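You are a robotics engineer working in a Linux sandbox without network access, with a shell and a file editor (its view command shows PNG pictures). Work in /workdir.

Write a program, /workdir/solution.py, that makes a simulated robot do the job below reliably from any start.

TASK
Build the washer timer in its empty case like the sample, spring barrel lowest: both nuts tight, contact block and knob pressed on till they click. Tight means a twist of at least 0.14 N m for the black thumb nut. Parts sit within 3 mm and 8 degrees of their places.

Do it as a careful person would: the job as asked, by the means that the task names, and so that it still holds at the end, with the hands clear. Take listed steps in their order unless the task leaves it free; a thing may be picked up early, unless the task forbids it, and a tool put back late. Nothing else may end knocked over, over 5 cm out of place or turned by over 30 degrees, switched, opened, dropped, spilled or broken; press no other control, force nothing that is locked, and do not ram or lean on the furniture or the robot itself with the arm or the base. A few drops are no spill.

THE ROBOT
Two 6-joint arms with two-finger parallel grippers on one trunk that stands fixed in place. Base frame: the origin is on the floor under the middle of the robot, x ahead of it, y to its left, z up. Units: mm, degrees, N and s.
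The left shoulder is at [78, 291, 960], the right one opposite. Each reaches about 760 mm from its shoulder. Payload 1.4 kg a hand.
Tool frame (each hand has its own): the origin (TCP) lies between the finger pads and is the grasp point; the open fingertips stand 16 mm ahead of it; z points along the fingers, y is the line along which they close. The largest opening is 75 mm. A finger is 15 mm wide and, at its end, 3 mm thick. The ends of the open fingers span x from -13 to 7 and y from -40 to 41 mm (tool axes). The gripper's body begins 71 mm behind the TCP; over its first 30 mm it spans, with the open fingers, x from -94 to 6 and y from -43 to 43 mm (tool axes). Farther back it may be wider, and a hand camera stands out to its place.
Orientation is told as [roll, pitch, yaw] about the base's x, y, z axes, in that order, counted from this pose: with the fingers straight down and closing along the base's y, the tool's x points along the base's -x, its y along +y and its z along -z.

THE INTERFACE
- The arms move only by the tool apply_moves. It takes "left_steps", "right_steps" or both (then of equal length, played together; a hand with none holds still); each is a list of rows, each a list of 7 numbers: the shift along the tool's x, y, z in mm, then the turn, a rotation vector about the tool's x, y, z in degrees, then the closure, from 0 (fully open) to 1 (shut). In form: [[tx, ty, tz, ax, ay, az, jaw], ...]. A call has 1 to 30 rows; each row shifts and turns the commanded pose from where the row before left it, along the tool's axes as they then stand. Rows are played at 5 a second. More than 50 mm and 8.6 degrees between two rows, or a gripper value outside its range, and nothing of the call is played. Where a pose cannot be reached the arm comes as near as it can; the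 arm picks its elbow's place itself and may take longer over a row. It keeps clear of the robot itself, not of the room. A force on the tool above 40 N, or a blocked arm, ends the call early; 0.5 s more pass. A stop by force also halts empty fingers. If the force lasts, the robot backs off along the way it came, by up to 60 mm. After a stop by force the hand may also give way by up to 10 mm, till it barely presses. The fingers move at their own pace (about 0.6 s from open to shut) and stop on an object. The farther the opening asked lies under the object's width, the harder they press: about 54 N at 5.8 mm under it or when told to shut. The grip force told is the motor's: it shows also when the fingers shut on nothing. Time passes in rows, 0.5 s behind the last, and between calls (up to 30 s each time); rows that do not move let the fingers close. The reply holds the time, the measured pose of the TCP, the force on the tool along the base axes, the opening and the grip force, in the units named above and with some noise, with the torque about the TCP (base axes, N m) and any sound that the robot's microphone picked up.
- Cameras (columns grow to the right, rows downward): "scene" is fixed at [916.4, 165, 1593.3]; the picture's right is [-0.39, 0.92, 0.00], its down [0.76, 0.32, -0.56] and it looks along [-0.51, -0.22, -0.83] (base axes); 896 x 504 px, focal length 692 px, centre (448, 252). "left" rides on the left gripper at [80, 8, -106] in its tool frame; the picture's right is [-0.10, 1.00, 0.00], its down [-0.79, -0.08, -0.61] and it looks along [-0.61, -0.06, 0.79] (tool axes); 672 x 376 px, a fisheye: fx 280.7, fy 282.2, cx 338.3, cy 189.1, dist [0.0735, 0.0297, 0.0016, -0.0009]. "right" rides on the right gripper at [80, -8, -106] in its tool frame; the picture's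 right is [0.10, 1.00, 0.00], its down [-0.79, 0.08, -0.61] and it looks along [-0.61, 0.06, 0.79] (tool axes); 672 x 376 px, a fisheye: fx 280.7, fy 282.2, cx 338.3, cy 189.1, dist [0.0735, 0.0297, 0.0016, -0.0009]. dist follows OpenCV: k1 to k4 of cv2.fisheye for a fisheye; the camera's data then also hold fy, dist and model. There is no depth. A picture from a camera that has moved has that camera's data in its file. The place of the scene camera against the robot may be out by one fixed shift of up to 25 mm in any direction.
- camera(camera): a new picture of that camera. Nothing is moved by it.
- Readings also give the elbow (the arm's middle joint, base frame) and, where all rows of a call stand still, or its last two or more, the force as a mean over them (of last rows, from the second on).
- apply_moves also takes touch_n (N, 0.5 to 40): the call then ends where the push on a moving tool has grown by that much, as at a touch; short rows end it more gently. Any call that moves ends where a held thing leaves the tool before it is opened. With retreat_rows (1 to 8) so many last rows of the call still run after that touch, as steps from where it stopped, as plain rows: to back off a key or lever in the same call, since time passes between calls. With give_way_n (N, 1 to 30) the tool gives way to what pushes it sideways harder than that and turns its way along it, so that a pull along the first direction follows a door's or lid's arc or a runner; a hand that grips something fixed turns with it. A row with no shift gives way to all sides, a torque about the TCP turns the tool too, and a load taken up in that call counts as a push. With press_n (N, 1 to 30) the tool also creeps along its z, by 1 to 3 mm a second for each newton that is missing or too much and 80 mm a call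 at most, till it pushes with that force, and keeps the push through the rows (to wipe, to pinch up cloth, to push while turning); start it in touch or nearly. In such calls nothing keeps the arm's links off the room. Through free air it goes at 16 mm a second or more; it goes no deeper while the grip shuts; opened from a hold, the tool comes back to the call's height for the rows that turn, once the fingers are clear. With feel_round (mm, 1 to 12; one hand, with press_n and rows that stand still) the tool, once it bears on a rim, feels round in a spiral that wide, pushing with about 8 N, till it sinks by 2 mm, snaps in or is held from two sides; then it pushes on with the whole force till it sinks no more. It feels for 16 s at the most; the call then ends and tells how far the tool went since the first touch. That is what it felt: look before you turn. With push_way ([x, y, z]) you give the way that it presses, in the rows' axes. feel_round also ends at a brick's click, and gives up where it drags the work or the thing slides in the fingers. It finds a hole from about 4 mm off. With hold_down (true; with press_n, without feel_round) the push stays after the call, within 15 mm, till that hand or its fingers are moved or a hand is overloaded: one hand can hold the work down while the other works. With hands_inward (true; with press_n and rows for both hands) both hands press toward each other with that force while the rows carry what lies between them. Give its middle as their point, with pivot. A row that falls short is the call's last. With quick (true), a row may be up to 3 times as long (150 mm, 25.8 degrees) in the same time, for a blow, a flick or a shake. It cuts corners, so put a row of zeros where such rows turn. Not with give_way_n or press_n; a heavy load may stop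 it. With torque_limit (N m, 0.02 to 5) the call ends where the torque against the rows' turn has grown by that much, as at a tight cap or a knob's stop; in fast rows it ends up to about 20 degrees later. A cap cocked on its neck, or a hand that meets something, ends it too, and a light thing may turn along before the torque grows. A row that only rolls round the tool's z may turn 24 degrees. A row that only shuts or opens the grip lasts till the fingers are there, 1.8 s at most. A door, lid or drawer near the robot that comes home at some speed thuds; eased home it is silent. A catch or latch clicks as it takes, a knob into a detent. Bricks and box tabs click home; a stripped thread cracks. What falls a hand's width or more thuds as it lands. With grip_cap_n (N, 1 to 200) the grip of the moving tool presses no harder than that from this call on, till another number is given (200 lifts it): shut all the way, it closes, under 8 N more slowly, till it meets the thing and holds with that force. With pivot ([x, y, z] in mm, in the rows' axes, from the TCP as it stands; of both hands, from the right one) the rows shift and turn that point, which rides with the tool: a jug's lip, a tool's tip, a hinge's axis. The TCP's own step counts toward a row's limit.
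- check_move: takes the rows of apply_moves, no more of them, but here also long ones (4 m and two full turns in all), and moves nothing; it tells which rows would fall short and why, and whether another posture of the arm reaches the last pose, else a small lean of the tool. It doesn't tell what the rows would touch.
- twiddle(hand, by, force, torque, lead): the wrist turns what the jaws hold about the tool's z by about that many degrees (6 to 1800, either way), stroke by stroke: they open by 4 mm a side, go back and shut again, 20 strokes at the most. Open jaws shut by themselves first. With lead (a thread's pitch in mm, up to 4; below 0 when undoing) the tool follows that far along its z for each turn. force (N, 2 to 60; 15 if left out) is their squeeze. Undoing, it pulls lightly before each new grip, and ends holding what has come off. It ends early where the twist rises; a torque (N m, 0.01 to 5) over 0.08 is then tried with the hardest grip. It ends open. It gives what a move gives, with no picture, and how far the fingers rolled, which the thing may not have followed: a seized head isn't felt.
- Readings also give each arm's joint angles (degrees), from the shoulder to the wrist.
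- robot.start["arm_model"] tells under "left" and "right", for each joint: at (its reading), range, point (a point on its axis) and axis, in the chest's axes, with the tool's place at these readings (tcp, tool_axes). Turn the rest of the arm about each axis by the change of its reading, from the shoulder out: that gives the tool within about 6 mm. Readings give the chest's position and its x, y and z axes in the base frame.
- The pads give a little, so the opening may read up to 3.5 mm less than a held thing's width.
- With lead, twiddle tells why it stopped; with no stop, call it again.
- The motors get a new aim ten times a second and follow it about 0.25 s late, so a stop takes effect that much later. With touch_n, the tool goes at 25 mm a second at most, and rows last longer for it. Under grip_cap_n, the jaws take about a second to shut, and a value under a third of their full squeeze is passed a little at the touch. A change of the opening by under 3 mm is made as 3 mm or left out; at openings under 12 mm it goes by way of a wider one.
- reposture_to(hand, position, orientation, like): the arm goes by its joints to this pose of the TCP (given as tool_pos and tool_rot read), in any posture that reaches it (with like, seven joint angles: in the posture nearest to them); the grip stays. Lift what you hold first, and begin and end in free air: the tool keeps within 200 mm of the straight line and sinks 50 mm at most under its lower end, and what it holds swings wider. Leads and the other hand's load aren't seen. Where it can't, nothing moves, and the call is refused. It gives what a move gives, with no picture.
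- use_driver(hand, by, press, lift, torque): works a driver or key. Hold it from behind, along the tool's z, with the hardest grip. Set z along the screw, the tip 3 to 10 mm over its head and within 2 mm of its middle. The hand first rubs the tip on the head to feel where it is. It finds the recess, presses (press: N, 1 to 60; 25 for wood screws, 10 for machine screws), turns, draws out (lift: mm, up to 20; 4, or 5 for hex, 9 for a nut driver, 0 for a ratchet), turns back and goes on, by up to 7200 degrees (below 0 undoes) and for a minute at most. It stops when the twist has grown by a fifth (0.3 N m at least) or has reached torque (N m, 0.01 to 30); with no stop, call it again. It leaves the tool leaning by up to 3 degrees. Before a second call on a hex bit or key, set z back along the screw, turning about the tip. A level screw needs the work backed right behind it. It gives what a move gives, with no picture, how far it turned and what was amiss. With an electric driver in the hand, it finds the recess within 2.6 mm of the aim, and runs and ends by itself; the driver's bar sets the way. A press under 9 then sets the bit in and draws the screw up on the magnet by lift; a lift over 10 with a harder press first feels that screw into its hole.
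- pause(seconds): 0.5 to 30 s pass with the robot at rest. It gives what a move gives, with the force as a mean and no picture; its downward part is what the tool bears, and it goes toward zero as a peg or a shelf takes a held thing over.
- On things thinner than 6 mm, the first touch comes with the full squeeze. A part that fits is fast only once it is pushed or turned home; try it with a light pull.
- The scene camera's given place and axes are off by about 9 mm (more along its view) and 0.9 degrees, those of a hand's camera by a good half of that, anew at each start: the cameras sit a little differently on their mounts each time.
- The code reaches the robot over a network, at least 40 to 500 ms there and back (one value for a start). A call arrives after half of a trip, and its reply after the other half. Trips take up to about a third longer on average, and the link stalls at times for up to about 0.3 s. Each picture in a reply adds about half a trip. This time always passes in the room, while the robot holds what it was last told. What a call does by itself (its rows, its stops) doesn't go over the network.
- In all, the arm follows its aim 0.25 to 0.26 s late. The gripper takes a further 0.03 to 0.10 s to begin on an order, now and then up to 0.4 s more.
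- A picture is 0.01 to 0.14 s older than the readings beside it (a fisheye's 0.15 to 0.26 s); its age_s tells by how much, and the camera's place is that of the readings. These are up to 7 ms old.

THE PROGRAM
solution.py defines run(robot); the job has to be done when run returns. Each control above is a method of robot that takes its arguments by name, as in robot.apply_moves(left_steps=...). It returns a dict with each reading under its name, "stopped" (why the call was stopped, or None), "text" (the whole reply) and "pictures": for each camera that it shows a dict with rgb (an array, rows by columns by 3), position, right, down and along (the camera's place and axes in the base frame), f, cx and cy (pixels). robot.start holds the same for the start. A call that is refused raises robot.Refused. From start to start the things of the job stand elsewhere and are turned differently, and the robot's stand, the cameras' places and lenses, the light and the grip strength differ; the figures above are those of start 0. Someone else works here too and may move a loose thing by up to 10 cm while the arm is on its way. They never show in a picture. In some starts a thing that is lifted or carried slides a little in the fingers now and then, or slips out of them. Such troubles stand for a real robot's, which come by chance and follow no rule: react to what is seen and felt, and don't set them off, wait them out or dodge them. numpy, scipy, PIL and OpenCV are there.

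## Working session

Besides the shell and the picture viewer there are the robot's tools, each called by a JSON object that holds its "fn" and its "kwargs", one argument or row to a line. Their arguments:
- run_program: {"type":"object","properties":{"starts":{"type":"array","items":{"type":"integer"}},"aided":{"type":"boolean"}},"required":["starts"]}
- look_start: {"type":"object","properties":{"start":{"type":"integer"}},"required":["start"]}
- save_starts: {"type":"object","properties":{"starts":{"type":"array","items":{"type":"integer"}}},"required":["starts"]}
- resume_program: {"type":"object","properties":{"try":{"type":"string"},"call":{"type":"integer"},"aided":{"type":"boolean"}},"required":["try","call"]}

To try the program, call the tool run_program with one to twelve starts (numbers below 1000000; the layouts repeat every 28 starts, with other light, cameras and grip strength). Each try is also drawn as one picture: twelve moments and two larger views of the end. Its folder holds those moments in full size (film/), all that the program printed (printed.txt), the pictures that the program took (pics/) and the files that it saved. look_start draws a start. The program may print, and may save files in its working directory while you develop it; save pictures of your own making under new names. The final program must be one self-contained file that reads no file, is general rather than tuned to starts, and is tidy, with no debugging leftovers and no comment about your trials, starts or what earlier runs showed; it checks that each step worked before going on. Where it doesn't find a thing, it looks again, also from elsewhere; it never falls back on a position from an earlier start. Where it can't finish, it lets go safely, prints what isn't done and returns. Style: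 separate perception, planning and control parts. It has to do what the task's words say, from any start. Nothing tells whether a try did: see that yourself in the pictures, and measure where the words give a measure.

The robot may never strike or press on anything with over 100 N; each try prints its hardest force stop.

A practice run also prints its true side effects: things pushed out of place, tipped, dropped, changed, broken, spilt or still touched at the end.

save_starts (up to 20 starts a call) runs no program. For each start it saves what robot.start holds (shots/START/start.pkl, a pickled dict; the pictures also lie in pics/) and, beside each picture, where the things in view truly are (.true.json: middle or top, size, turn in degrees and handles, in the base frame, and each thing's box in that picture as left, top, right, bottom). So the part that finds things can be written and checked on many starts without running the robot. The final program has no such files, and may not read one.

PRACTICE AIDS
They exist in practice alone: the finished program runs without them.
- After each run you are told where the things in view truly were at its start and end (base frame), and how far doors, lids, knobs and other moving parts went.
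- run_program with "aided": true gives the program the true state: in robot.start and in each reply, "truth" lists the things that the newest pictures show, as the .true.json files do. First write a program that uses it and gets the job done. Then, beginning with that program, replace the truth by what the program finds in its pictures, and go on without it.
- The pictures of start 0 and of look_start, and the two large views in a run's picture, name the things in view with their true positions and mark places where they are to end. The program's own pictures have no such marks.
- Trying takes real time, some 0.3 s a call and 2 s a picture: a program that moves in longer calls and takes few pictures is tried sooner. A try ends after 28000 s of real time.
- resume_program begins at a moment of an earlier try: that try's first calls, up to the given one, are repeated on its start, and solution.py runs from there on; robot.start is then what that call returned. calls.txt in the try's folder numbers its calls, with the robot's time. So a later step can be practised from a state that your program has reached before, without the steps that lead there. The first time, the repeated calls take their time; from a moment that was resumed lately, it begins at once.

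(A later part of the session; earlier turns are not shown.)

```bash
cd /workdir; cat src/25_finding.py src/30_kinematics.py
```

```text
# ======================================================================================
# Perception: finding the case and the loose parts
# ======================================================================================

BENCH_HEIGHT = 738.0


def hue(image):
    """Red over green and green over blue, as logarithms."""
    return -np.diff(np.log(image + 0.03), axis=-1)


def tint(image, middle, width):
    """How near each pixel comes to a hue."""
    return np.exp(-0.5 * np.sum(((hue(image) - middle) / width) ** 2, -1), dtype=np.float32) * (image.max(-1) > 0.12)


def woodiness(image):
    return tint(image, (0.3, 0.38), (0.13, 0.17))


def ground_grid(low, high, pitch, height=0.0):
    x, y = (np.arange(a, b, pitch) for a, b in zip(low, high))
    return np.stack(np.meshgrid(x, y, [height], indexing="ij"), -1)[:, :, 0]


def find_case(picture):
    """The robot's base in the case frame, roughly, from the wooden bases on the green mat."""
    picture.pose = picture.told
    grid = ground_grid((-100, -900), (1100, 900), 4, BENCH_HEIGHT + 10)
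    pixels = picture.pixels(grid)
    looks = np.dstack([woodiness(picture.image), tint(picture.image, (-0.14, 0.2), (0.1, 0.15))])
    looks = sample(cv2.GaussianBlur(looks, (0, 0), 1), pixels) * picture.shows(pixels)[..., None]
    window = ground_grid((-320, -320), (321, 321), 4, 100)
    _, stuff, _ = cast([(CASE, HERE), (BENCH, HERE)], 1e5 * UP, unit(window - 1e5 * UP).reshape(-1, 3))
    stuff = stuff.reshape(window.shape[:2])
    templates = [cv2.GaussianBlur(np.select([stuff == STUFFS.index(s) for s in ("wood", "mat", "tray")], weights,
                                            0).astype(np.float32), (0, 0), 1)
                 for weights in ((5, -0.3, -1), (0, 0.3, -0.5))]
    found = []
    for yaw in np.arange(0.0, 360, 3):
        spin = cv2.getRotationMatrix2D((80, 80), yaw, 1)
        score = sum(cv2.filter2D(looks[..., k], -1, cv2.warpAffine(template, spin, template.shape))
                    for k, template in enumerate(templates))
        found.append((score.max(), yaw, *grid.reshape(-1, 3)[score.argmax()]))
    _, yaw, x, y, _ = max(found)
    return inverse(upright((x, y, BENCH_HEIGHT), yaw))


def search_camera(picture, doubt, others=()):
    """Fits the pose of a picture within a wide doubt, beginning with the outlines of the wooden bases."""
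    guess = picture.pose
    outline = outline_of(picture, (CASE, BENCH), HERE, width=0.5)
    wooden = outline.stuff == STUFFS.index("wood")
    k = np.flatnonzero(wooden[:, 0] != wooden[:, 1])[::4]
    if len(k) < 10:
        return Fit(guess)
    inward = outline.normals[k] * np.where(wooden[k, 1:], 1, -1)
    wood, root = woodiness(picture.image), np.linalg.cholesky(doubt)
    random = np.random.default_rng(0)

    def ranked(middle, share, blur, count):
        soft = cv2.GaussianBlur(wood, (0, 0), blur)
        steps = np.vstack([middle, middle + share * random.normal(size=(count, 6)) @ root.T])
        pixels = picture.project(moved(inverse(guess @ nudge(steps)), outline.points[k]))
        rise = sample(soft, pixels + 2 * inward) - sample(soft, pixels - (2 + blur) * inward)
        return steps[np.argsort(-(rise * picture.shows(pixels)).sum(1))]

    fits = []
    for step in ranked(np.zeros(6), 1.3, 4, 8000)[:4]:
        for share, blur in ((0.4, 3), (0.2, 2), (0.1, 1.5)):
            step = ranked(step, share, blur, 1000)[0]
        picture.pose = guess @ nudge(step)
        fits.append(fit_camera(picture, doubt / 4, others, (6, 4, 3, 2, 1.5)))
    picture.pose = guess
    return max(fits, key=lambda fit: fit.support)


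# The ranges of red over green, of green over blue and of the brightness of lit faces.
SHADES = {
    "grey": [(-0.04, 0.1), (-0.05, 0.2), (0.3, 1)], "white": [(-0.03, 0.09), (0, 0.17), (0.6, 1)],
    "yellow": [(0, 0.25), (0.45, 1.4), (0.6, 1)], "blue": [(-0.6, -0.17), (-0.55, -0.22), (0.4, 1)],
    "brass": [(0, 0.33), (0.1, 1.3), (0.35, 1)], "red": [(0.5, 1.2), (0, 0.25), (0.55, 1)],
    "brown": [(0.26, 0.5), (0.15, 0.42), (0.3, 0.8)], "black": [(-0.02, 0.12), (-0.02, 0.2), (0.1, 0.5)],
    "cream": [(-0.02, 0.1), (0, 0.22), (0.65, 1)], "clear": [(-0.1, 0.15), (-0.1, 0.22), (0.3, 1)],
    "bore": [(-1, 1), (-1, 1), (0, 1)],
}


def shade_match(image, stuff):
    """How well the colour of each pixel goes with a stuff."""
    low, high = np.array(SHADES[stuff]).T
    shade = np.concatenate([hue(image), image.max(-1, keepdims=True)], -1)
    off = (shade - np.clip(shade, low, high)) / (0.04, 0.06, 0.07)
    return np.exp(-0.5 * np.sum(off ** 2, -1), dtype=np.float32)


def edge_field(image):
    """The direction of the edge at each pixel as a doubled angle, with a length near one at clear edges."""
    along_x, along_y = np.gradient(cv2.GaussianBlur(np.log(image + 0.15), (0, 0), 1), axis=(0, 1))
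    doubled = np.sum((along_x + 1j * along_y) ** 2, -1)
    doubled /= np.abs(doubled) + 0.04 ** 2
    return np.dstack([doubled.real, doubled.imag]).astype(np.float32)


def face_template(solid, stance):
    """The height of a solid's largest level face, and from above: its edge field and the stuffs on it."""
    half = int(solid.radius) + 4
    window = ground_grid((-half, -half), (half + 0.5, half + 0.5), 1.0)
    eye = moved(stance, solid.middle) * (1, 1, 0) + 1e5 * UP
    reach, stuff, _ = cast([(solid, stance)], eye, unit(window - 1e5 * UP).reshape(-1, 3))
    heights, stuff = (1e5 - reach).reshape(window.shape[:2]), stuff.reshape(window.shape[:2])
    height = np.median(heights[stuff > 0])
    stuff = np.where(heights > height + 1, solid.stuff[0], stuff)
    field = edge_field(np.where(stuff[..., None] > 0, PALETTE[stuff], 2.0))
    return height, field / np.sum(field ** 2), stuff


def bore_match(picture, solid, pose):
    """A factor that is the lower the less dark the holes of a solid look."""
    bores = solid.cylinders[solid.stuff[len(solid.boxes):] == STUFFS.index("bore")]
    if not len(bores):
        return 0.9
    x, y, radius, _, top = bores.T[..., None]
    cos, sin = ALL_ROUND[:, :2, 0].T

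    def brightness(off):
        points = np.stack([x + off * cos, y + off * sin, top + 0 * cos], -1)
        return sample(picture.image, picture.pixels(moved(pose, points))).mean(-1)

    darkest = brightness(radius * (np.arange(len(cos)) % 5) / 4).min(1)
    face = np.median(brightness(radius + 2.3), 1)
    return 0.5 + 0.5 * np.clip(3 * (1 - darkest / np.maximum(face, 0.01)), 0, 1).mean()


def sight_part(picture, part, stances, area, others, count=5):
    """The likeliest (score, pose) of a part within an area; it rests in one of the stances among the others."""
    height = face_template(part.solid, stances[0])[0]
    margin = int(part.solid.radius) + 4
    grid = ground_grid(area[0] - margin, area[1] + margin, 1.0, height)
    sight = grid[::2, ::2] - picture.pose[:3, 3]
    free = cast(others, picture.pose[:3, 3], unit(sight).reshape(-1, 3))[0].reshape(sight.shape[:2]) > length(sight) - 1
    pixels = picture.pixels(grid)
    shown = picture.shows(pixels, 2) & free.repeat(2, 0).repeat(2, 1)[:len(grid), :grid.shape[1]]
    image = np.clip(sample(picture.image, pixels), 0, 1)
    field = edge_field(image) * shown[..., None]
    matches = {stuff: shade_match(image, STUFFS[stuff]) * shown for stuff in set(part.solid.stuff)}
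    best, stance_at = np.zeros(shown.shape), np.zeros(shown.shape, int)
    for k, stance in enumerate(stances):
        _, edges, stuffs = face_template(part.solid, stance)
        outline = sum(cv2.filter2D(field[..., c], -1, edges[..., c]) for c in range(2))
        colour = sum(cv2.filter2D(match, -1, (stuffs == stuff) / np.sum(stuffs > 0))
                     for stuff, match in matches.items())
        score = np.maximum(outline, 0) * colour
        stance_at[score > best], best = k, np.maximum(best, score)
    best[:margin] = best[-margin:] = best[:, :margin] = best[:, -margin:] = 0
    found = []
    for _ in range(count):
        at = np.unravel_index(best.argmax(), best.shape)
        stance = stances[stance_at[at]]
        pose = shifted(stance, (grid[at] - moved(stance, part.solid.middle)) * (1, 1, 0))
        found.append((best[at] * bore_match(picture, part.solid, pose), pose))
        best[length(grid - grid[at]) < 12] = 0
    return sorted(found, key=lambda sighting: -sighting[0])


WORKPLACE = np.array([(-200.0, -300.0), (130.0, 470.0)])
IN_CASE = np.array([(-40.0, -60.0), (40.0, 60.0)])
LEAST_SCORE = 0.2


def around(point, reach):
    return np.array([point[:2] - reach, point[:2] + reach])


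def turned(pose, yaws):
    """The pose, turned about the vertical through its origin."""
    return frame(about_z(yaws) @ pose[:3, :3], pose[:3, 3])


def hiding_places(part, anywhere):
    """The stances and areas in which a loose part is looked for."""
    if part.kind == "plate":
        on_trestle = turned(upright(PLATE_AT), np.r_[-6:7:3, 174:187:3]), around(np.array(PLATE_AT), 30)
        return [on_trestle] + [(turned(raised(HERE, z), np.r_[0:360:3]), WORKPLACE) for z in (0, 10) if anywhere]
    stances = [HERE[None]] if part.round else [ALL_ROUND @ LYING, ALL_ROUND][:1 + anywhere]
    return [(s, WORKPLACE) for s in stances] + [(raised(s, FLOOR), IN_CASE) for s in stances if anywhere]


class World:
    """What is known about the parts."""

    def __init__(self):
        self.parts = timer_parts()
        self.false_leads = []

    def loose_bodies(self, without=None):
        """Everything but the housings and the mat."""
        return FURNITURE + [(p.solid, p.pose) for p in self.parts if p is not without and p.pose is not None]

    def bodies(self, without=None):
        return HOUSINGS + self.loose_bodies(without)

    def bodies_before(self, part):
        """All but the part, as it will be when the parts before it are built in."""
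        turn_of = self.parts.index(part)
        waiting = [(p.solid, p.pose) for p in self.parts[turn_of + 1:] if p.pose is not None]
        return HOUSINGS + FURNITURE + [(p.solid, p.seat) for p in self.parts[:turn_of]] + waiting

    def missing(self):
        return [part for part in self.parts if part.pose is None]

    @staticmethod
    def settled(part, pose):
        """The pose in which a part that is left at about this pose comes to rest."""
        stance = LYING if part.kind == "block" and lean_of(pose) > 45 else HERE
        pose = pose @ inverse(stance)
        ground = ground_at(pose[:3, 3]) if pose[2, 3] < 7 else pose[2, 3]
        return upright((*pose[:2, 3], ground), yaw_of(pose)) @ stance

    def resurvey(self, picture):
        """Looks for all loose parts afresh; those that the picture does not show keep their places."""
        before = {part: part.pose for part in self.parts if not part.mounted}
        for part in before:
            part.pose = None
        self.survey(picture)
        for part in self.missing():
            part.pose = before[part]
        self.survey(picture, anywhere=True)

    def survey(self, picture, anywhere=False):
        """Looks in a picture for all parts whose place is not known."""
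        sightings = [(score, pose, part) for part in self.missing() for stances, area in hiding_places(part, anywhere)
                     for score, pose in sight_part(picture, part, stances, area, self.bodies())]
        taken = []
        for score, pose, part in sorted(sightings, key=lambda sighting: -sighting[0]):
            middle = moved(pose, part.solid.middle)
            ray = unit(middle - picture.pose[:3, 3])
            claimed = any(length(np.cross(other - middle, ray)) < 16 for other in taken)
            refuted = any(name == part.name and length(place - middle) < 12 for name, place in self.false_leads)
            unlikely = part.kind == "plate" and length(pose[:2, 3] - PLATE_AT[:2]) > 45
            if score > LEAST_SCORE * (1 + unlikely / 2) and part.pose is None and not claimed and not refuted:
                part.pose = self.settled(part, pose)
                part.score = score  #DBG
                taken.append(middle)


# ======================================================================================
# Planning: the arms' kinematics
# ======================================================================================

REAL_JOINTS = [0, 1, 3, 4, 5, 6]    # of the seven that the readings list
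SHOULDER, ELBOW = 1, 2
PITCHING = np.array([False, True, True, True, False, False])     # the joints with level, parallel axes


class Chain:
    """An arm as its readings describe it, in the robot's base frame."""

    def __init__(self, model, chest):
        self.at = np.array(model["at"])[REAL_JOINTS]
        self.limits = np.array(model["range"])[REAL_JOINTS]
        self.points = np.array(model["point"])[REAL_JOINTS] + chest
        self.axes = unit(np.array(model["axis"])[REAL_JOINTS])
        tool = Rotation.from_matrix(np.array(model["tool_axes"]).T).as_matrix()
        self.tool = frame(tool, np.array(model["tcp"]) + chest)

        wrist = self.points[4] + self.axes[4] * (self.axes[4] @ (self.points[5] - self.points[4]))
        self.wrist, self.roll_axis = moved(inverse(self.tool), wrist), self.axes[5] @ tool
        plane = np.cross(self.axes[1], UP) + 1j * UP
        shoulder, upper, lower, link = np.diff([*self.points[:4], wrist], axis=0) @ plane
        self.links = shoulder, abs(upper), abs(lower), link / (self.axes[4] @ plane)
        self.zeros = self._angles(self.tool) - self.at

    def walk(self, joints):
        """The tool's pose, and the axis and a point of each joint."""
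        turns = turn((joints - self.at)[..., None] * self.axes)
        links = frame(turns, self.points - (turns @ self.points[..., None])[..., 0])
        pose, axes, points = np.broadcast_to(np.eye(4), joints.shape[:-1] + (4, 4)), [], []
        for k in range(6):
            axes.append(pose[..., :3, :3] @ self.axes[k])
            points.append(pose[..., :3, :3] @ self.points[k] + pose[..., :3, 3])
            pose = pose @ links[..., k, :, :]
        return pose @ self.tool, np.stack(axes, -2), np.stack(points, -2)

    def pose(self, joints):
        return self.walk(joints)[0]

    def _angles(self, poses):
        """Each joint's angle, counted from a zero of the arm's geometry."""
        roll_axis = poses[..., :3, :3] @ self.roll_axis
        wrist = poses[..., :3, :3] @ self.wrist + poses[..., :3, 3] - self.points[0]
        outward = unit(wrist * (1, 1, 0))
        pitch_axis = np.cross(UP, outward)
        swing_axis = unit(np.cross(pitch_axis, roll_axis))

        def in_plane(vector):
            return np.sum(vector * outward, -1) + 1j * vector[..., 2]

        def about(axis, first, second):
            return np.arctan2(np.sum(axis * np.cross(first, second), -1), np.sum(first * second, -1))

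        shoulder, upper, lower, link = self.links
        span = in_plane(wrist) - link * in_plane(swing_axis) - shoulder
        bend = np.arccos(np.clip((np.abs(span) ** 2 - upper ** 2 - lower ** 2) / (2 * upper * lower), -1, 0.995))
        rise = np.angle(span) - np.angle(upper + lower * np.exp(-1j * bend))
        return np.degrees(np.stack([
            np.arctan2(outward[..., 1], outward[..., 0]) * np.sign(self.axes[0, 2]), -rise, bend,
            rise - bend - np.angle(in_plane(swing_axis)), about(swing_axis, pitch_axis, roll_axis),
            about(roll_axis, swing_axis, poses[..., :3, 0])], -1))

    def solve(self, poses):
        """The elbow-up joints for the poses; the arm is stretched towards those out of its reach."""
        middle = self.limits.mean(1)
        return middle + wrapped(self._angles(poses) - self.zeros - middle)


class ArmModel:
    """Where the fingers truly are for given joint readings; learnt from the hand's pictures.

    The state holds a step of the arm's stand, an offset for each joint, the sag of four joints under
    the hand's weight, a step of the tool, and a last step that is forgotten as the arm moves on.
    """
    STAND, OFFSET, SAG, TOOL, LOCAL = slice(0, 6), slice(6, 12), slice(12, 16), slice(16, 22), slice(22, 28)
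    LOCAL_DOUBT = spread(0.9, 0.25)

    def __init__(self, chain, stand):
        self.chain = chain
        self.shoulder = frame(origin=chain.points[1])
        self.stand, self.shoulder_at = stand, moved(stand, chain.points[0])
        self.state = np.zeros(28)
        self.doubt = np.diag(np.r_[[20] * 3, [1.5] * 3, 1, 1, 1.5, 3, 3, 3, [1.5] * 4, [1.5] * 3, [0.6] * 3,
                                   np.zeros(6)] ** 2)
        self.doubt[self.LOCAL, self.LOCAL] = self.LOCAL_DOUBT
        self.seen_at = None

    def _memory(self, joints):
        if self.seen_at is None:
            return np.zeros(joints.shape[:-1])
        return np.exp(-0.5 * (length(joints - self.seen_at) / 25) ** 2 - 0.03)

    def _errors(self, joints, state=None):
        """The true stand, what is to be added to the joint readings, and the step of the tool."""
        if state is None:
            state = np.tile(self.state, joints.shape[:-1] + (1,))
            state[..., self.LOCAL] *= self._memory(joints)[..., None]
        read, axes, points = self.chain.walk(joints)
        weight_at = moved(read, [(-44, 0, -120)])
        offset = state[..., self.OFFSET].copy()
        offset[..., 1:5] += state[..., self.SAG] * np.cross(axes, weight_at - points)[..., 1:5, 2] / 300
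        stand = self.stand @ self.shoulder @ nudge(state[..., self.STAND]) @ inverse(self.shoulder)
        return stand, offset, nudge(state[..., self.TOOL] + state[..., self.LOCAL])

    def tool(self, joints, state=None):
        """The tool's pose in the case frame."""
        stand, offset, step = self._errors(joints, state)
        return stand @ self.chain.pose(joints + offset) @ step

    def joints_for(self, poses, rounds=3):
        """The joint readings at which the tool is at the poses."""
        joints = self.chain.at
        for _ in range(rounds):
            stand, offset, step = self._errors(joints)
            joints = self.chain.solve(inverse(stand) @ poses @ inverse(step)) - offset
        return joints

    def _slopes(self, joints, state):
        poses = self.tool(joints, state + np.vstack([np.zeros(28), 1e-3 * np.eye(28)]))
        return poses[0], step_of(inverse(poses[0]) @ poses[1:]).T * 1e3

    def _carried_to(self, joints):
        keep = np.ones(28)
        keep[self.LOCAL] = memory = self._memory(joints)
        doubt = self.doubt * np.outer(keep, keep)
        doubt[self.LOCAL, self.LOCAL] += (1 - memory ** 2) * self.LOCAL_DOUBT
        return self.state * keep, doubt

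    def doubt_at(self, joints):
        """The covariance of the tool's pose as a step in its own frame."""
        state, doubt = self._carried_to(joints)
        slopes = self._slopes(joints, state)[1]
        return slopes @ doubt @ slopes.T

    def learn(self, joints, tool, information, jolt=0.0):
        """Takes in a measured tool pose; the higher the jolt, the more of the error is taken as passing."""
        noise = np.linalg.inv(information + 1e-6 * np.eye(6)) + spread(0.1, 0.04)
        before, doubt = self._carried_to(joints)
        doubt[self.LOCAL, self.LOCAL] += jolt * self.LOCAL_DOUBT
        state = before
        for _ in range(4):
            pose, slopes = self._slopes(joints, state)
            gain = doubt @ slopes.T @ np.linalg.inv(slopes @ doubt @ slopes.T + noise)
            state = before + gain @ (step_of(inverse(pose) @ tool) + slopes @ (state - before))
        doubt = doubt - gain @ slopes @ doubt
        self.state, self.doubt, self.seen_at = state, (doubt + doubt.T) / 2, joints.copy()
```

```bash
cd /workdir; cat src/35_planning.py
```

```text
# ======================================================================================
# Planning: room for the hand, grips and routes
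# ======================================================================================

class Relief:
    """The heights of the things on the table, each widened by several margins."""
    MARGINS = (1.5, 3, 5, 8, 22)
    CRAMP = np.array([np.inf, 5, 2, 0.7, 0, 0])     # the cost of keeping only so many of the margins
    CORNER, SIZE = np.array([-400, -500]), np.array([700, 1200])
    CLUTTER = Solid([(130, 300, -500, 700, 0, 35, "unknown")])

    def __init__(self, bodies, part=None):
        """The pin or shaft that goes through the part is left out."""
        height = np.full(self.SIZE[::-1], -20, np.float32)
        hulls = [moved(pose, hull) for solid, pose in (*bodies, (self.CLUTTER, HERE)) for hull in solid.hulls()]
        for hull in sorted(hulls, key=lambda points: points[:, 2].max()):
            if hull[:, 2].max() > 0.5:
                cv2.fillConvexPoly(height, cv2.convexHull(self._cells(hull)), float(hull[:, 2].max()))
        if part is not None and part.round:
            cv2.circle(height, self._cells(part.seat[:3, 3]).tolist(), int(part.widths[0] / 2 - 1), -20, -1)
        discs = (cv2.getStructuringElement(cv2.MORPH_ELLIPSE, (2 * int(m) + 1,) * 2) for m in self.MARGINS)
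        self.layers = np.stack([cv2.dilate(height, disc) for disc in discs], -1)
        self.layers[..., -1] = np.maximum(self.layers[..., -1], 12)

    def _cells(self, points):
        return np.clip(np.round(points[..., :2]) - self.CORNER, 0, self.SIZE - 1).astype(np.int32)

    def depths(self, points):
        """How deep a set of points lies in the things, for each margin."""
        cells = self._cells(points)
        return (self.layers[cells[..., 1], cells[..., 0]] - points[..., 2:].astype(np.float32)).max(-2)

    def cramp(self, points):
        return self.CRAMP[(self.depths(points) < -1).sum(-1)]

    def rise(self, points):
        """How far a set of points has to be raised to move sideways freely."""
        return np.maximum(self.depths(points)[..., -1] + 8, 0)


def strain(model, tools):
    """The cost of the arm's posture at tool poses; inf where it cannot or should not go."""
    joints = model.joints_for(tools, rounds=2)
    elbow = joints[..., ELBOW] + min(model.state[model.OFFSET][ELBOW], 0)
    spare = np.minimum(joints - model.chain.limits[:, 0], model.chain.limits[:, 1] - joints).min(-1)
    outriggers = moved(inverse(model.stand) @ tools, [(80, 0, -106), (-44, 0, -166), (-94, 0, -90)])
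    off_trunk = (outriggers[..., 0] > 165).all(-1)
    cost = (np.maximum(48 - elbow, 0) / 10) ** 2 + (np.maximum(15 - spare, 0) / 8) ** 2
    cost += ((joints[..., 4] - 90) / 50) ** 2
    return np.where((elbow > 28) & (elbow < 150) & (spare > 5) & off_trunk, cost, np.inf)


def above_ground(tools, hand):
    """The tool poses, raised where the hand would reach into the mat or the table."""
    lowest = np.sum(tools[..., None, 2, :3] * hand, -1).min(-1) + tools[..., 2, 3]
    return shifted(tools, np.maximum(ground_at(tools[..., :3, 3]) + 0.2 - lowest, 0)[..., None] * UP)


def pose_costs(model, tools, openings, relief):
    """What it costs to bring the hand down to each tool pose; inf where that cannot be done."""
    flat, openings = tools.reshape(-1, 4, 4), np.broadcast_to(openings, tools.shape[:-2]).ravel()
    costs = np.full(len(flat), np.inf)
    steep = np.flatnonzero((flat[:, 2, 2] < -0.55) & (np.abs(flat[:, 2, 1]) < 0.4))
    for k in np.array_split(steep, len(steep) // 600 + 1):
        cost = strain(model, flat[k])
        k, cost = k[np.isfinite(cost)], cost[np.isfinite(cost)]
        if len(k):
            hand = hand_points(openings[k])
            low = above_ground(flat[k], hand)
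            points = moved(low, hand)
            high = shifted(low, np.maximum(relief.rise(points), 30)[:, None] * UP)
            tilt = np.degrees(np.arcsin(-low[:, 2, 0]))
            cost = np.maximum(cost, strain(model, high)) + relief.cramp(points) + ((tilt - 10) / 28) ** 2
            cost += (np.maximum(18 - points[:, SHUT_HAND[:, 3] == 0, 2].min(1), 0) / 10) ** 2
            costs[k] = np.where(low[:, 2, 3] - flat[k, 2, 3] < 4, cost, np.inf)
    return costs.reshape(tools.shape[:-2])


@dataclass
class Transfer:
    """One arm takes a part with one grip and puts it somewhere."""
    side: str
    grip: np.ndarray        # the tool in the part's frame
    width: float            # of the part, between the fingers
    room: float             # how much wider the fingers open around it
    start: np.ndarray       # the part's poses
    end: np.ndarray
    final: bool             # the end is the part's seat
    cost: float             # of the whole route


TRANSFER_COST = 3.0
FINGER_ROOM, LEAST_ROOM = 12.0, 4.5


def turns_of(part, room):
    step = 360 if not part.round else 10 if room == FINGER_ROOM else 5
    return upright(np.zeros(3), np.arange(0.0, 360, step))


def grip_costs(part, places, models, relief, room=FINGER_ROOM):
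    """The costs of holding a part, by place, arm, turn and grip."""
    tools = places[:, None, None] @ turns_of(part, room)[:, None] @ part.grips
    return np.stack([pose_costs(model, tools, part.widths + room, relief) for model in models.values()], 1)


def is_hemmed_in(part, models, relief):
    return grip_costs(part, part.pose[None], models, relief).min() > 7


def resting_places(part, relief):
    """Poses in which a part can be put down on the mat between two transfers."""
    grid = ground_grid((-140, -130), (50, 270), 10).reshape(-1, 3)
    spots = []
    for spot in grid[relief.depths(grid[:, None] + 36 * ALL_ROUND[:, :3, 0] * np.tile([1, 0.5], 18)[:, None])[:, 3] < 0]:
        if all(length(spot - other) > 45 for other in spots):
            spots.append(spot)
    spots = upright(np.reshape(spots, (-1, 3)))
    if part.round:
        return spots
    stances = [LYING, LEANING] if part.kind == "block" else [HERE]
    places = (spots[:, None, None] @ ALL_ROUND[::2, None] @ np.array(stances)).reshape(-1, 4, 4)
    outline = moved(places, part.solid.points[::4])
    return places[(relief.depths(outline)[:, 3] < 0) & (ground_at(outline) == 0).all(-1)]


def plan_transfer(part, models, relief, shunned=(), room=FINGER_ROOM, aside=False):
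    """The first transfer of the cheapest route of a part to its seat; None if there is no route.

    models holds the ArmModel of each side; shunned lists earlier transfers that went wrong; aside asks
    for a route by way of a resting place.
    """
    sides, turns = list(models), turns_of(part, room)
    places = np.array([part.pose, part.seat])
    costs = grip_costs(part, places, models, relief, room)
    if not np.isfinite(costs[0].min()):
        return None
    if not part.round:
        square = np.abs(part.grips[:, :2, 1]).max(1) > 0.99
        awkward = (length(part.grips[:, :2, 3]) / 30) ** 2 + (part.kind == "block") * (part.grips[:, 2, 0] / 0.55) ** 4
        costs[1] += np.where(square, awkward, np.inf)
    for transfer in shunned:
        for place, failed in enumerate((transfer.start, transfer.end)):
            off = step_of(inverse(failed @ transfer.grip) @ places[place] @ turns[:, None] @ part.grips)
            costs[place, sides.index(transfer.side)] += 2 * np.exp(-(length(off) / 25) ** 2)
    if aside or costs.min(2).sum(0).min() > TRANSFER_COST + 2:
        rests = resting_places(part, relief)
        rests = rests[length(step_of(inverse(part.pose) @ rests)) > 15]
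        places = np.concatenate([places, rests])
        costs = np.concatenate([costs, grip_costs(part, rests, models, relief, room)])

    best = costs.min(2)
    to_go = np.where(np.arange(len(places)) == 1, 0, np.inf)
    for _ in range(3):
        onward = (best + to_go[:, None, None]).min(0)
        to_go = np.minimum(to_go, (best + onward).min((1, 2)) + TRANSFER_COST)
    totals = best[0] + best + to_go[:, None, None] + TRANSFER_COST
    totals[:1 + aside] = np.inf
    if not np.isfinite(totals.min()):
        return None
    place, side, grip = np.unravel_index(totals.argmin(), totals.shape)
    start, end = (places[k] @ turns[costs[k, side, :, grip].argmin()] for k in (0, place))
    return Transfer(sides[side], part.grips[grip], part.widths[grip], room, start, end, place == 1, totals.min())


@dataclass
class Pull:
    """One arm hooks a part from behind with its fingers a little open and draws it over the mat."""
    side: str
    opening: float
    hook: np.ndarray        # the tool behind the part
    way: np.ndarray         # the shift of the part
    cost: float             # with the transfer that follows


HOOK_GAP = 6.0


def hooks(part, bearing):
    """Tool poses in which the backs of the fingers can draw a part along a bearing, and how awkward each is."""
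    grid = np.meshgrid(np.arange(15.0, 51, 5), np.arange(-20.0, 21, 10), np.arange(-16.0, 17, 8))
    tilt, skew, roll = (values.ravel() for values in grid)
    corners = moved(part.pose, part.corners)
    tip = np.array([*corners.mean(0)[:2], 0.7 * corners[:, 2].min() + 0.3 * corners[:, 2].max()])
    facing = about_z(bearing + 180 + skew)
    forward = facing[:, :, 0]
    beyond = ((forward + np.outer(np.tan(np.radians(tilt)), UP)) @ (corners - tip).T).max(1)
    axes = facing @ turn(np.outer(roll, (1, 0, 0))) @ tool_axes(tilt, 0.0)
    return frame(axes, tip + beyond[:, None] * forward - axes @ FINGERTIP), (skew / 20) ** 2 + (roll / 12) ** 2


def plan_pull(part, models, relief, later):
    """The cheapest pull that brings a part to where a hand can take it among the later things, or None."""
    middle = moved(part.pose, part.solid.middle)
    core = middle + 0.7 * (moved(part.pose, part.solid.points) - middle)
    opening = 0.7 * length(part.corners[:, :2]).max()
    stations, pulls = np.arange(-HOOK_GAP, 190, 9), []
    for bearing in np.arange(0.0, 360, 5):
        ways = stations[:, None] * about_z(bearing)[:, 0]
        ways = ways[:1 + np.cumprod(relief.depths(core + ways[1:, None])[:, 0] < 0).sum()]
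        tools, awkward = hooks(part, bearing)
        tools = shifted(tools, ways[:, None])
        for side, model in models.items():
            usable = np.isfinite(pose_costs(model, tools[0], opening, relief))
            if len(ways) > 4 and usable.any():
                costs = np.maximum.accumulate(pose_costs(model, tools[:, usable], opening, relief)) + awkward[usable]
                pulls += [Pull(side, opening, tools[0, usable][costs[k].argmin()], ways[k],
                               costs[k].min() + stations[k] / 80 + 2.5 * TRANSFER_COST) for k in range(4, len(ways), 3)]
    pulls = sorted((pull for pull in pulls if np.isfinite(pull.cost)), key=lambda pull: pull.cost)[:40]
    for pull in pulls:
        pull.cost += grip_costs(part, shifted(part.pose, pull.way)[None], models, later).min()
    return min((pull for pull in pulls if np.isfinite(pull.cost)), key=lambda pull: pull.cost, default=None)


def plan_move(part, models, relief, failed, later=None):
    """The next Transfer or Pull for a part, or None; given the relief of later things, it is only moved clear."""
    shunned, aside = [move for move in failed if isinstance(move, Transfer)], later is not None
    transfer = plan_transfer(part, models, relief, shunned, FINGER_ROOM, aside)
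    if transfer is not None and len(failed) < 4 and not is_hemmed_in(part, models, relief):
        return transfer
    transfer = transfer or plan_transfer(part, models, relief, shunned, LEAST_ROOM, aside)
    pull = plan_pull(part, models, relief, later or relief) if part.pose[2, 3] < 7 else None
    moves = sorted(filter(None, (transfer, pull)), key=lambda move: move.cost)
    return moves[len(failed) // 2 % len(moves)] if moves else None


@dataclass
class Strokes:
    """How an arm turns a nut: with one grip, from the first heading down to the last."""
    side: str
    seat: np.ndarray
    grip: np.ndarray
    first: float
    last: float

    def tools(self, headings):
        return turned(self.seat, headings) @ self.grip

    def arc(self, start, end):
        return self.tools(np.linspace(start, end, int(abs(end - start) / 14) + 2))

    def heading_of(self, tool):
        middle = (self.first + self.last) / 2
        return middle + wrapped(yaw_of(level_axes(tool)) - middle)


def plan_strokes(nut, models, relief):
    """The longest strokes that an arm can make on a nut on its stud; None if there are none."""
    headings = np.arange(-360.0, 360, 5)
    grips = pinches(4)
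    tools = turned(nut.seat, headings)[:, None] @ grips
    best, strokes = 0, None
    for side, model in models.items():
        costs = pose_costs(model, tools, nut.widths[0] + FINGER_ROOM, relief)
        for grip, cost in zip(grips, costs.T):
            for steps in range(6, 37, 2):
                worst = np.lib.stride_tricks.sliding_window_view(cost, steps + 1).max(1)
                worth = steps / (worst.min() + 4)
                if worth > best:
                    last = headings[worst.argmin()]
                    best, strokes = worth, Strokes(side, nut.seat, grip, last + 5 * steps, last)
    return strokes


def plan_view(model, mount, relief, target, distance, elevation, swing=0.0):
    """A tool pose whose camera looks at a target as nearly as the arm allows from a distance and an elevation;
    swing turns the line of sight away from that from the shoulder."""
    bearing = np.degrees(np.arctan2(*(target - model.shoulder_at)[1::-1])) + swing
    changes = np.stack(np.meshgrid(np.arange(-40, 301, 20), np.arange(-30, 21, 5), np.arange(-60, 61, 10)), -1)
    farther, steeper, aside = changes.reshape(-1, 3).T
    axes = tool_axes(np.degrees(np.arcsin(mount[2, 2])) - elevation - steeper, bearing + aside)
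    tools = frame(axes, target - (distance + farther)[:, None] * (axes @ mount[:3, 2]) - axes @ mount[:3, 3])
    costs = strain(model, tools) + (farther / 50) ** 2 + (steeper / 10) ** 2 + (aside / 20) ** 2
    for k in np.argsort(costs):
        if not relief.rise(moved(raised(tools[k], -25), hand_points(FULL_OPENING))):
            return tools[k]
```

```bash
cd /workdir; cat src/50_arm.py tests/dbg.py build.sh
```

```text
# ======================================================================================
# Control: one arm with its gripper and camera
# ======================================================================================

class Trouble(Exception):
    """A step did not go as planned."""


def read_pose(reply, side):
    axes = Rotation.from_euler("xyz", reply[f"{side}_tool_rot"], degrees=True).as_matrix()
    return frame(axes @ FINGERS_DOWN, reply[f"{side}_tool_pos"])


class Arm:
    """Moves an arm through the friction of its joints.

    A joint trails its aim by a lag that depends on the way it runs. The aims are set that much ahead,
    and the lags are learnt from where the joints come to rest.
    """
    LAG = np.array([0.7, 1.4, 0.95, 0.9, 0.9, 0.85])
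    FLEX = np.array([0.08, 0.07, 0.04, 0.15, 0.08, 0.13])     # reading ahead of the link, per degree of lag
    PLAY = np.array([0.17, 0, 0, 0, 0.08, 0])                 # the same, by backlash
    STIFFNESS = np.array([1400.0, 1400, 1400, 175, 175, 175])  # N mm per degree of lag

    def __init__(self, robot, side):
        start = robot.start
        self.robot, self.side = robot, side
        self.chain = Chain(start["arm_model"][side], np.round(start["chest position"], -1))
        self.model = None
        self.told_mount = inverse(read_pose(start, side)) @ Picture(start["pictures"][side]).told
        self.mount = self.told_mount
        self.lag = np.array([-self.LAG, self.LAG])
        self.closure = 0.0
        self.aim = None
        self.clicked = False    # the last sound of a push fit was that of going home
        self._read(start)

    # -- readings

    def _set_joints(self, read):
        lag = np.zeros(6) if self.aim is None else self.aim - read
        self.read_joints = read
        self.joints = read - self.FLEX * lag - self.PLAY * np.tanh(lag / 0.12)

    def _read(self, reply):
        self._set_joints(self.chain.solve(read_pose(reply, self.side)))
        self.reply, self.opening = reply, reply[f"{self.side}_width"]
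        for sound in re.findall(r"\b(snap|click|pop)", reply["text"].partition("heard:")[2].partition("\n")[0]):
            self.clicked = sound != "pop"

    @property
    def tool(self):
        return self.model.tool(self.joints)

    def miss(self, goal, point=FINGERTIP):
        """From a point of the tool to where it would be at the goal."""
        return moved(goal, point) - moved(self.tool, point)

    # -- commands

    def _ask(self, control, **arguments):
        try:
            return getattr(self.robot, control)(**arguments)
        except self.robot.Refused as refusal:
            raise Trouble(f"the {self.side} arm refuses: {refusal}") from refusal

    def _rows(self, aims):
        poses = self.chain.pose(np.vstack([self.aim, aims]))
        return step_of(inverse(poses[:-1]) @ poses[1:])

    def _cut(self, aims, longest):
        """The aims with more put in between wherever a row would be too long."""
        for _ in range(4):
            rows = self._rows(aims)
            cuts = 1 + (np.maximum(length(rows[:, :3]) / 48, length(rows[:, 3:]) / 8.3) / longest).astype(int)
            aims = np.vstack([np.linspace(a, b, n + 1)[1:] for a, b, n in zip([self.aim, *aims], aims, cuts)])
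        return aims

    def send(self, steps, aim, **options):
        """Plays steps of the commanded pose, which end at the aim (None if that is not known)."""
        rows = [[*map(float, step), self.closure] for step in steps]
        reply = self._ask("apply_moves", **{f"{self.side}_steps": rows}, **options)
        self.aim = None if reply["stopped"] or "out of reach" in reply["text"] else aim
        self._read(reply)
        return self.aim is not None

    def play(self, aims, **options):
        """Commands a list of joint aims; tells whether all were played."""
        aims = self._cut(np.array(aims), 3 if options.get("quick") else 1)
        batches = (aims[k:k + 30] for k in range(0, len(aims), 30))
        return all(self.send(self._rows(batch), batch[-1], **options) for batch in batches)

    def take_command(self):
        """Sets the aim to where the arm stands, if it is not known."""
        if self.aim is None:
            aim = self.joints + self.lag.mean(0)
            pose = self.chain.pose(aim)
            angles = Rotation.from_matrix(pose[:3, :3] @ FINGERS_DOWN).as_euler("xyz", degrees=True)
            reply = self._ask("reposture_to", hand=self.side, position=pose[:3, 3].tolist(),
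                              orientation=angles.tolist(), like=np.insert(aim, 2, 0).tolist())
            self.aim = aim
            self._read(reply)

    def aims_for(self, path):
        """The aims that run the joints along a path, and the way in which each joint runs last."""
        self.take_command()
        aims, before, way = [], self.joints, np.zeros(6)
        lag = np.clip(self.aim - self.joints, *self.lag)
        for joints in path:
            running = np.abs(joints - before) > 0.03
            way = np.where(running, np.sign(joints - before), way)
            lag = np.where(running, np.where(way > 0, self.lag[1], self.lag[0]), lag)
            if not aims and np.abs(before + lag - self.aim).max() > 0.3:
                aims.append(before + lag)
            aims.append(joints + lag)
            before = np.where(running, joints, before)
        return np.array(aims), way

    def follow(self, path, free=True, **options):
        """Runs the joints along a path; free says that nothing should be in the way."""
        path = np.clip(path, *(self.chain.limits + (2.5, -2.5)).T)
        for _ in range(3):
            start, (aims, way) = self.joints, self.aims_for(path)
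            done = self.play([*aims, aims[-1]], **options)
            short = path[-1] - self.joints
            if not free:
                return done
            if done and np.abs(short).max() < 2.5:
                lesson = np.clip(short, -0.6, 0.6) * (way * (path[-1] - start) > 0.6)
                self.lag += lesson * np.where([way < 0, way > 0], 0.4, 0.1)
                return True
            note("  short", short)  #DBG
            self.aim = None
            if self.reply["stopped"]:
                break
            path = path[length(path - self.joints).argmin():]
        raise Trouble(f"the {self.side} arm did not get where it was sent")

    def line(self, goal, pace):
        """Joints along the straight way to a tool pose, slowing down towards its end."""
        step = step_of(inverse(self.tool) @ goal)
        count = int(np.ceil(max(length(step[:3]), 4 * length(step[3:])) / pace)) + 1
        share = 1 - np.linspace(1, 0, count + 1)[1:] ** 1.4
        return self.model.joints_for(between(self.tool, goal, share))

    def glide(self, goal, pace=12.0, **options):
        return self.follow(self.line(goal, pace), **options)

    def lift(self, height):
        """Goes straight up with the three joints that cannot sway the hand sideways."""
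        path = self.line(raised(self.tool, height), pace=15)
        self.follow(np.where(PITCHING, path, self.joints))

    def swing(self, joints, rise=None):
        """Goes to a posture through free air; rise tells for tool poses how much higher they have to be."""
        count = int(np.ceil(np.abs(joints - self.joints).max() / 5.5)) + 2
        share = (1 - np.cos(np.linspace(0, np.pi, count + 1)[1:, None])) / 2
        path = self.joints + share * (joints - self.joints)
        if rise is not None:
            apart = np.abs(np.arange(count) - np.arange(count)[:, None])
            for _ in range(2):
                tools = self.model.tool(path)
                lever = length((tools[:, :3, 3] - self.model.shoulder_at)[:, :2])
                path[:, SHOULDER] -= np.degrees((rise(tools) - 15 * np.maximum(apart - 1, 0)).max(1) / lever)
        self.follow(np.vstack([path, joints]))

    def rates(self, point):
        """How a point of the tool moves per degree of each joint, one row a joint."""
        poses = self.model.tool(self.joints + np.vstack([np.zeros(6), 0.01 * np.eye(6)]))
        places = moved(poses, [point])[:, 0]
        return (places[1:] - places[0]) / 0.01

    def downward(self):
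        """The steps of the joints that lower the tool by a millimetre."""
        here, lower = self.model.joints_for(raised(self.tool, np.array([[0], [-1]])))
        return (lower - here) * PITCHING

    def deepen(self, depth):
        """Goes on downwards from the last aim."""
        self.take_command()
        self.play(self.aim + np.outer([depth / 2, depth, depth], self.downward()))

    def settle(self, point, height):
        """Goes on downwards where a point of the tool has stopped short of a height."""
        for _ in range(2):
            over = moved(self.tool, point)[2] - height
            if over > 1.2:
                note(f"  deepen {over:.1f}")  #DBG
                self.deepen(min(over + 0.5, 6))

    def dip(self, point, target, depth, may_roll=False):
        """Brings a point of the tool to a target close by and then straight down.

        The base joint is too coarse for this, so the wrist makes the sideways step.
        """
        rates, miss = self.rates(point), target - moved(self.tool, point)
        axes = self.chain.walk(self.joints)[1] @ self.model.stand[:3, :3].T
        across = axes[SHOULDER]
        used = [1, 2, 3]
        if may_roll and abs(rates[5] @ across) > max(0.35, abs(miss @ across) / 5):
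            used.append(5)
        elif abs(miss @ across) > 0.5:
            used.append(4)
        over, down = np.zeros(6), self.downward()
        over[used] = (*miss, 0) @ np.linalg.pinv(np.c_[rates, axes @ across][used])
        path = [over * (share, share, share, share, 1, 1) for share in (0.3, 0.7)]
        path += [over + down * step for step in np.linspace(0, depth, 2 + int(depth / 2.5))]
        self.follow(self.joints + path, free=False)

    def load(self, point, force):
        """The lags with which the joints press a point of the tool with a force."""
        return np.degrees(self.rates(point) @ force) / self.STIFFNESS * (1 + self.FLEX)

    def choose_opening(self, opening):
        """Sets the opening that the fingers take during the next move."""
        self.closure = float(np.clip(1 - opening / FULL_OPENING, 0, 1))

    def set_opening(self, opening, **options):
        self.choose_opening(opening)
        self.send(np.zeros((1, 6)), self.aim, **options)

    # -- the camera

    def snap(self):
        """A picture of the hand's camera."""
        picture = Picture(self.robot.camera(camera=self.side)["pictures"][self.side])
        self._set_joints(self.chain.solve(picture.told @ inverse(self.told_mount)))
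        picture.joints, picture.opening = self.joints, self.opening
        return picture

    def pose_picture(self, picture):
        picture.pose = self.model.tool(picture.joints) @ self.mount
        picture.hidden[:] = 0
        picture.hide_hand(self.mount, picture.opening)

    def camera_doubt(self, joints):
        to_camera = adjoint(inverse(self.mount))
        return to_camera @ self.model.doubt_at(joints) @ to_camera.T

    def learn(self, picture, fit, jolt=0.0):
        to_camera = adjoint(inverse(self.mount))
        information = to_camera.T @ fit.information @ to_camera
        self.model.learn(picture.joints, fit.pose @ inverse(self.mount), information, jolt)
        picture.pose = self.model.tool(picture.joints) @ self.mount





# ---- dev only
import pickle, time, os, traceback
np.set_printoptions(suppress=True,precision=1,linewidth=220,formatter={'float':lambda x:f'{x:.1f}'})
class Rec:
    def __init__(s,robot,start=None):
        s.robot=robot; s.start=start or robot.start; s.Refused=robot.Refused; s.log=[]; s.t=0; s.n=0; s.pics=0
    def __getattr__(s,name):
        f=getattr(s.robot,name)
        def call(**kw):
            r=f(**kw); s.n+=1; s.pics+=name=='camera'
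            s.log.append((name,kw,{k:v for k,v in r.items() if k!='pictures'},{c:{k:(v if k!='rgb' else cv2.imencode('.png',v)[1]) for k,v in p.items()} for c,p in (r.get('pictures') or {}).items()}))
            s.t=r.get('time_s',s.t)
            e=extra(r) if name!='camera' else []
            if e: note('  !!',*e)
            return r
        return call
    def save(s): pickle.dump(dict(start=s.start,log=s.log,shots=SHOTS),open('log.pkl','wb'))
def extra(r):
    return [l for l in r['text'].split('\n') if l and not l.startswith(('left_','right_','time','chest','right joints','left joints','truth','stops so far'))]
def desc(T): return f'{np.degrees(np.arcsin(-T[2,0])):.0f}/{wrapped(np.degrees(np.arctan2(T[1,1],T[0,1]))-90):.0f}'
REC=None; SHOTS={}
NOTES=open('notes.txt','a')
_print=print
def note(*a): _print(f'{REC.n}|{REC.t:.0f}' if REC else '',*a,flush=True,file=NOTES)
def print(*a):
    note('>>',*a); _print(REC.n if REC else '',*a)
def dump_state(obj,path):
    class P(pickle.Pickler):
        def persistent_id(s,o):
            if o is REC: return ('robot',)
            if isinstance(o,type) and globals().get(o.__name__) is o: return ('cls',o.__name__)
    with open(path,'wb') as f: P(f).dump(obj)
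def load_state(path):
    class U(pickle.Unpickler):
        def persistent_load(s,k): return REC if k[0]=='robot' else globals()[k[1]]
    return U(open(path,'rb')).load()
def checkpoint(job,name):
    dump_state((job,REC.n),f'state_{REC.n}.pkl'); note('checkpoint',name)
_locate=Hand.locate
def _loc(self,picture,wide=False):
    f=_locate(self,picture,wide)
    SHOTS[REC.n]=dict(pose=picture.pose,mount=self.arm.mount,opening=picture.opening,parts=[p.pose for p in self.world.parts],held=self.held if self.part else None,index=self.world.parts.index(self.part) if self.part else None,at=len(REC.log)-1)
    return f
Hand.locate=_loc
_run=run
def run(robot):
    global REC
    REC=Rec(robot)
    try:
        if RESUME:
            job,REC.n=load_state(RESUME); fresh=timer_parts()
            for p,q in zip(job.world.parts,fresh): q.pose,q.done=p.pose,p.done
            job.world.parts=fresh
            global Job
            keep=Job; Job=lambda r: job
        _run(REC)
    except Exception: traceback.print_exc(file=__import__('sys').stdout)
    finally: note('END pics',REC.pics); REC.save()
#!/bin/bash
# ./build.sh final | ./build.sh dev ["ONLY list"] [resume state path]
cd /workdir
if [ "$1" = final ]; then cat src/[0-9]*.py | grep -v '#DBG$' > solution.py
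else cat src/[0-9]*.py tests/dbg.py > solution.py; echo "ONLY=[$2]; RESUME='$3'" >> solution.py; fi
python3 -c "import ast;ast.parse(open('solution.py').read())"; wc -l solution.py
```

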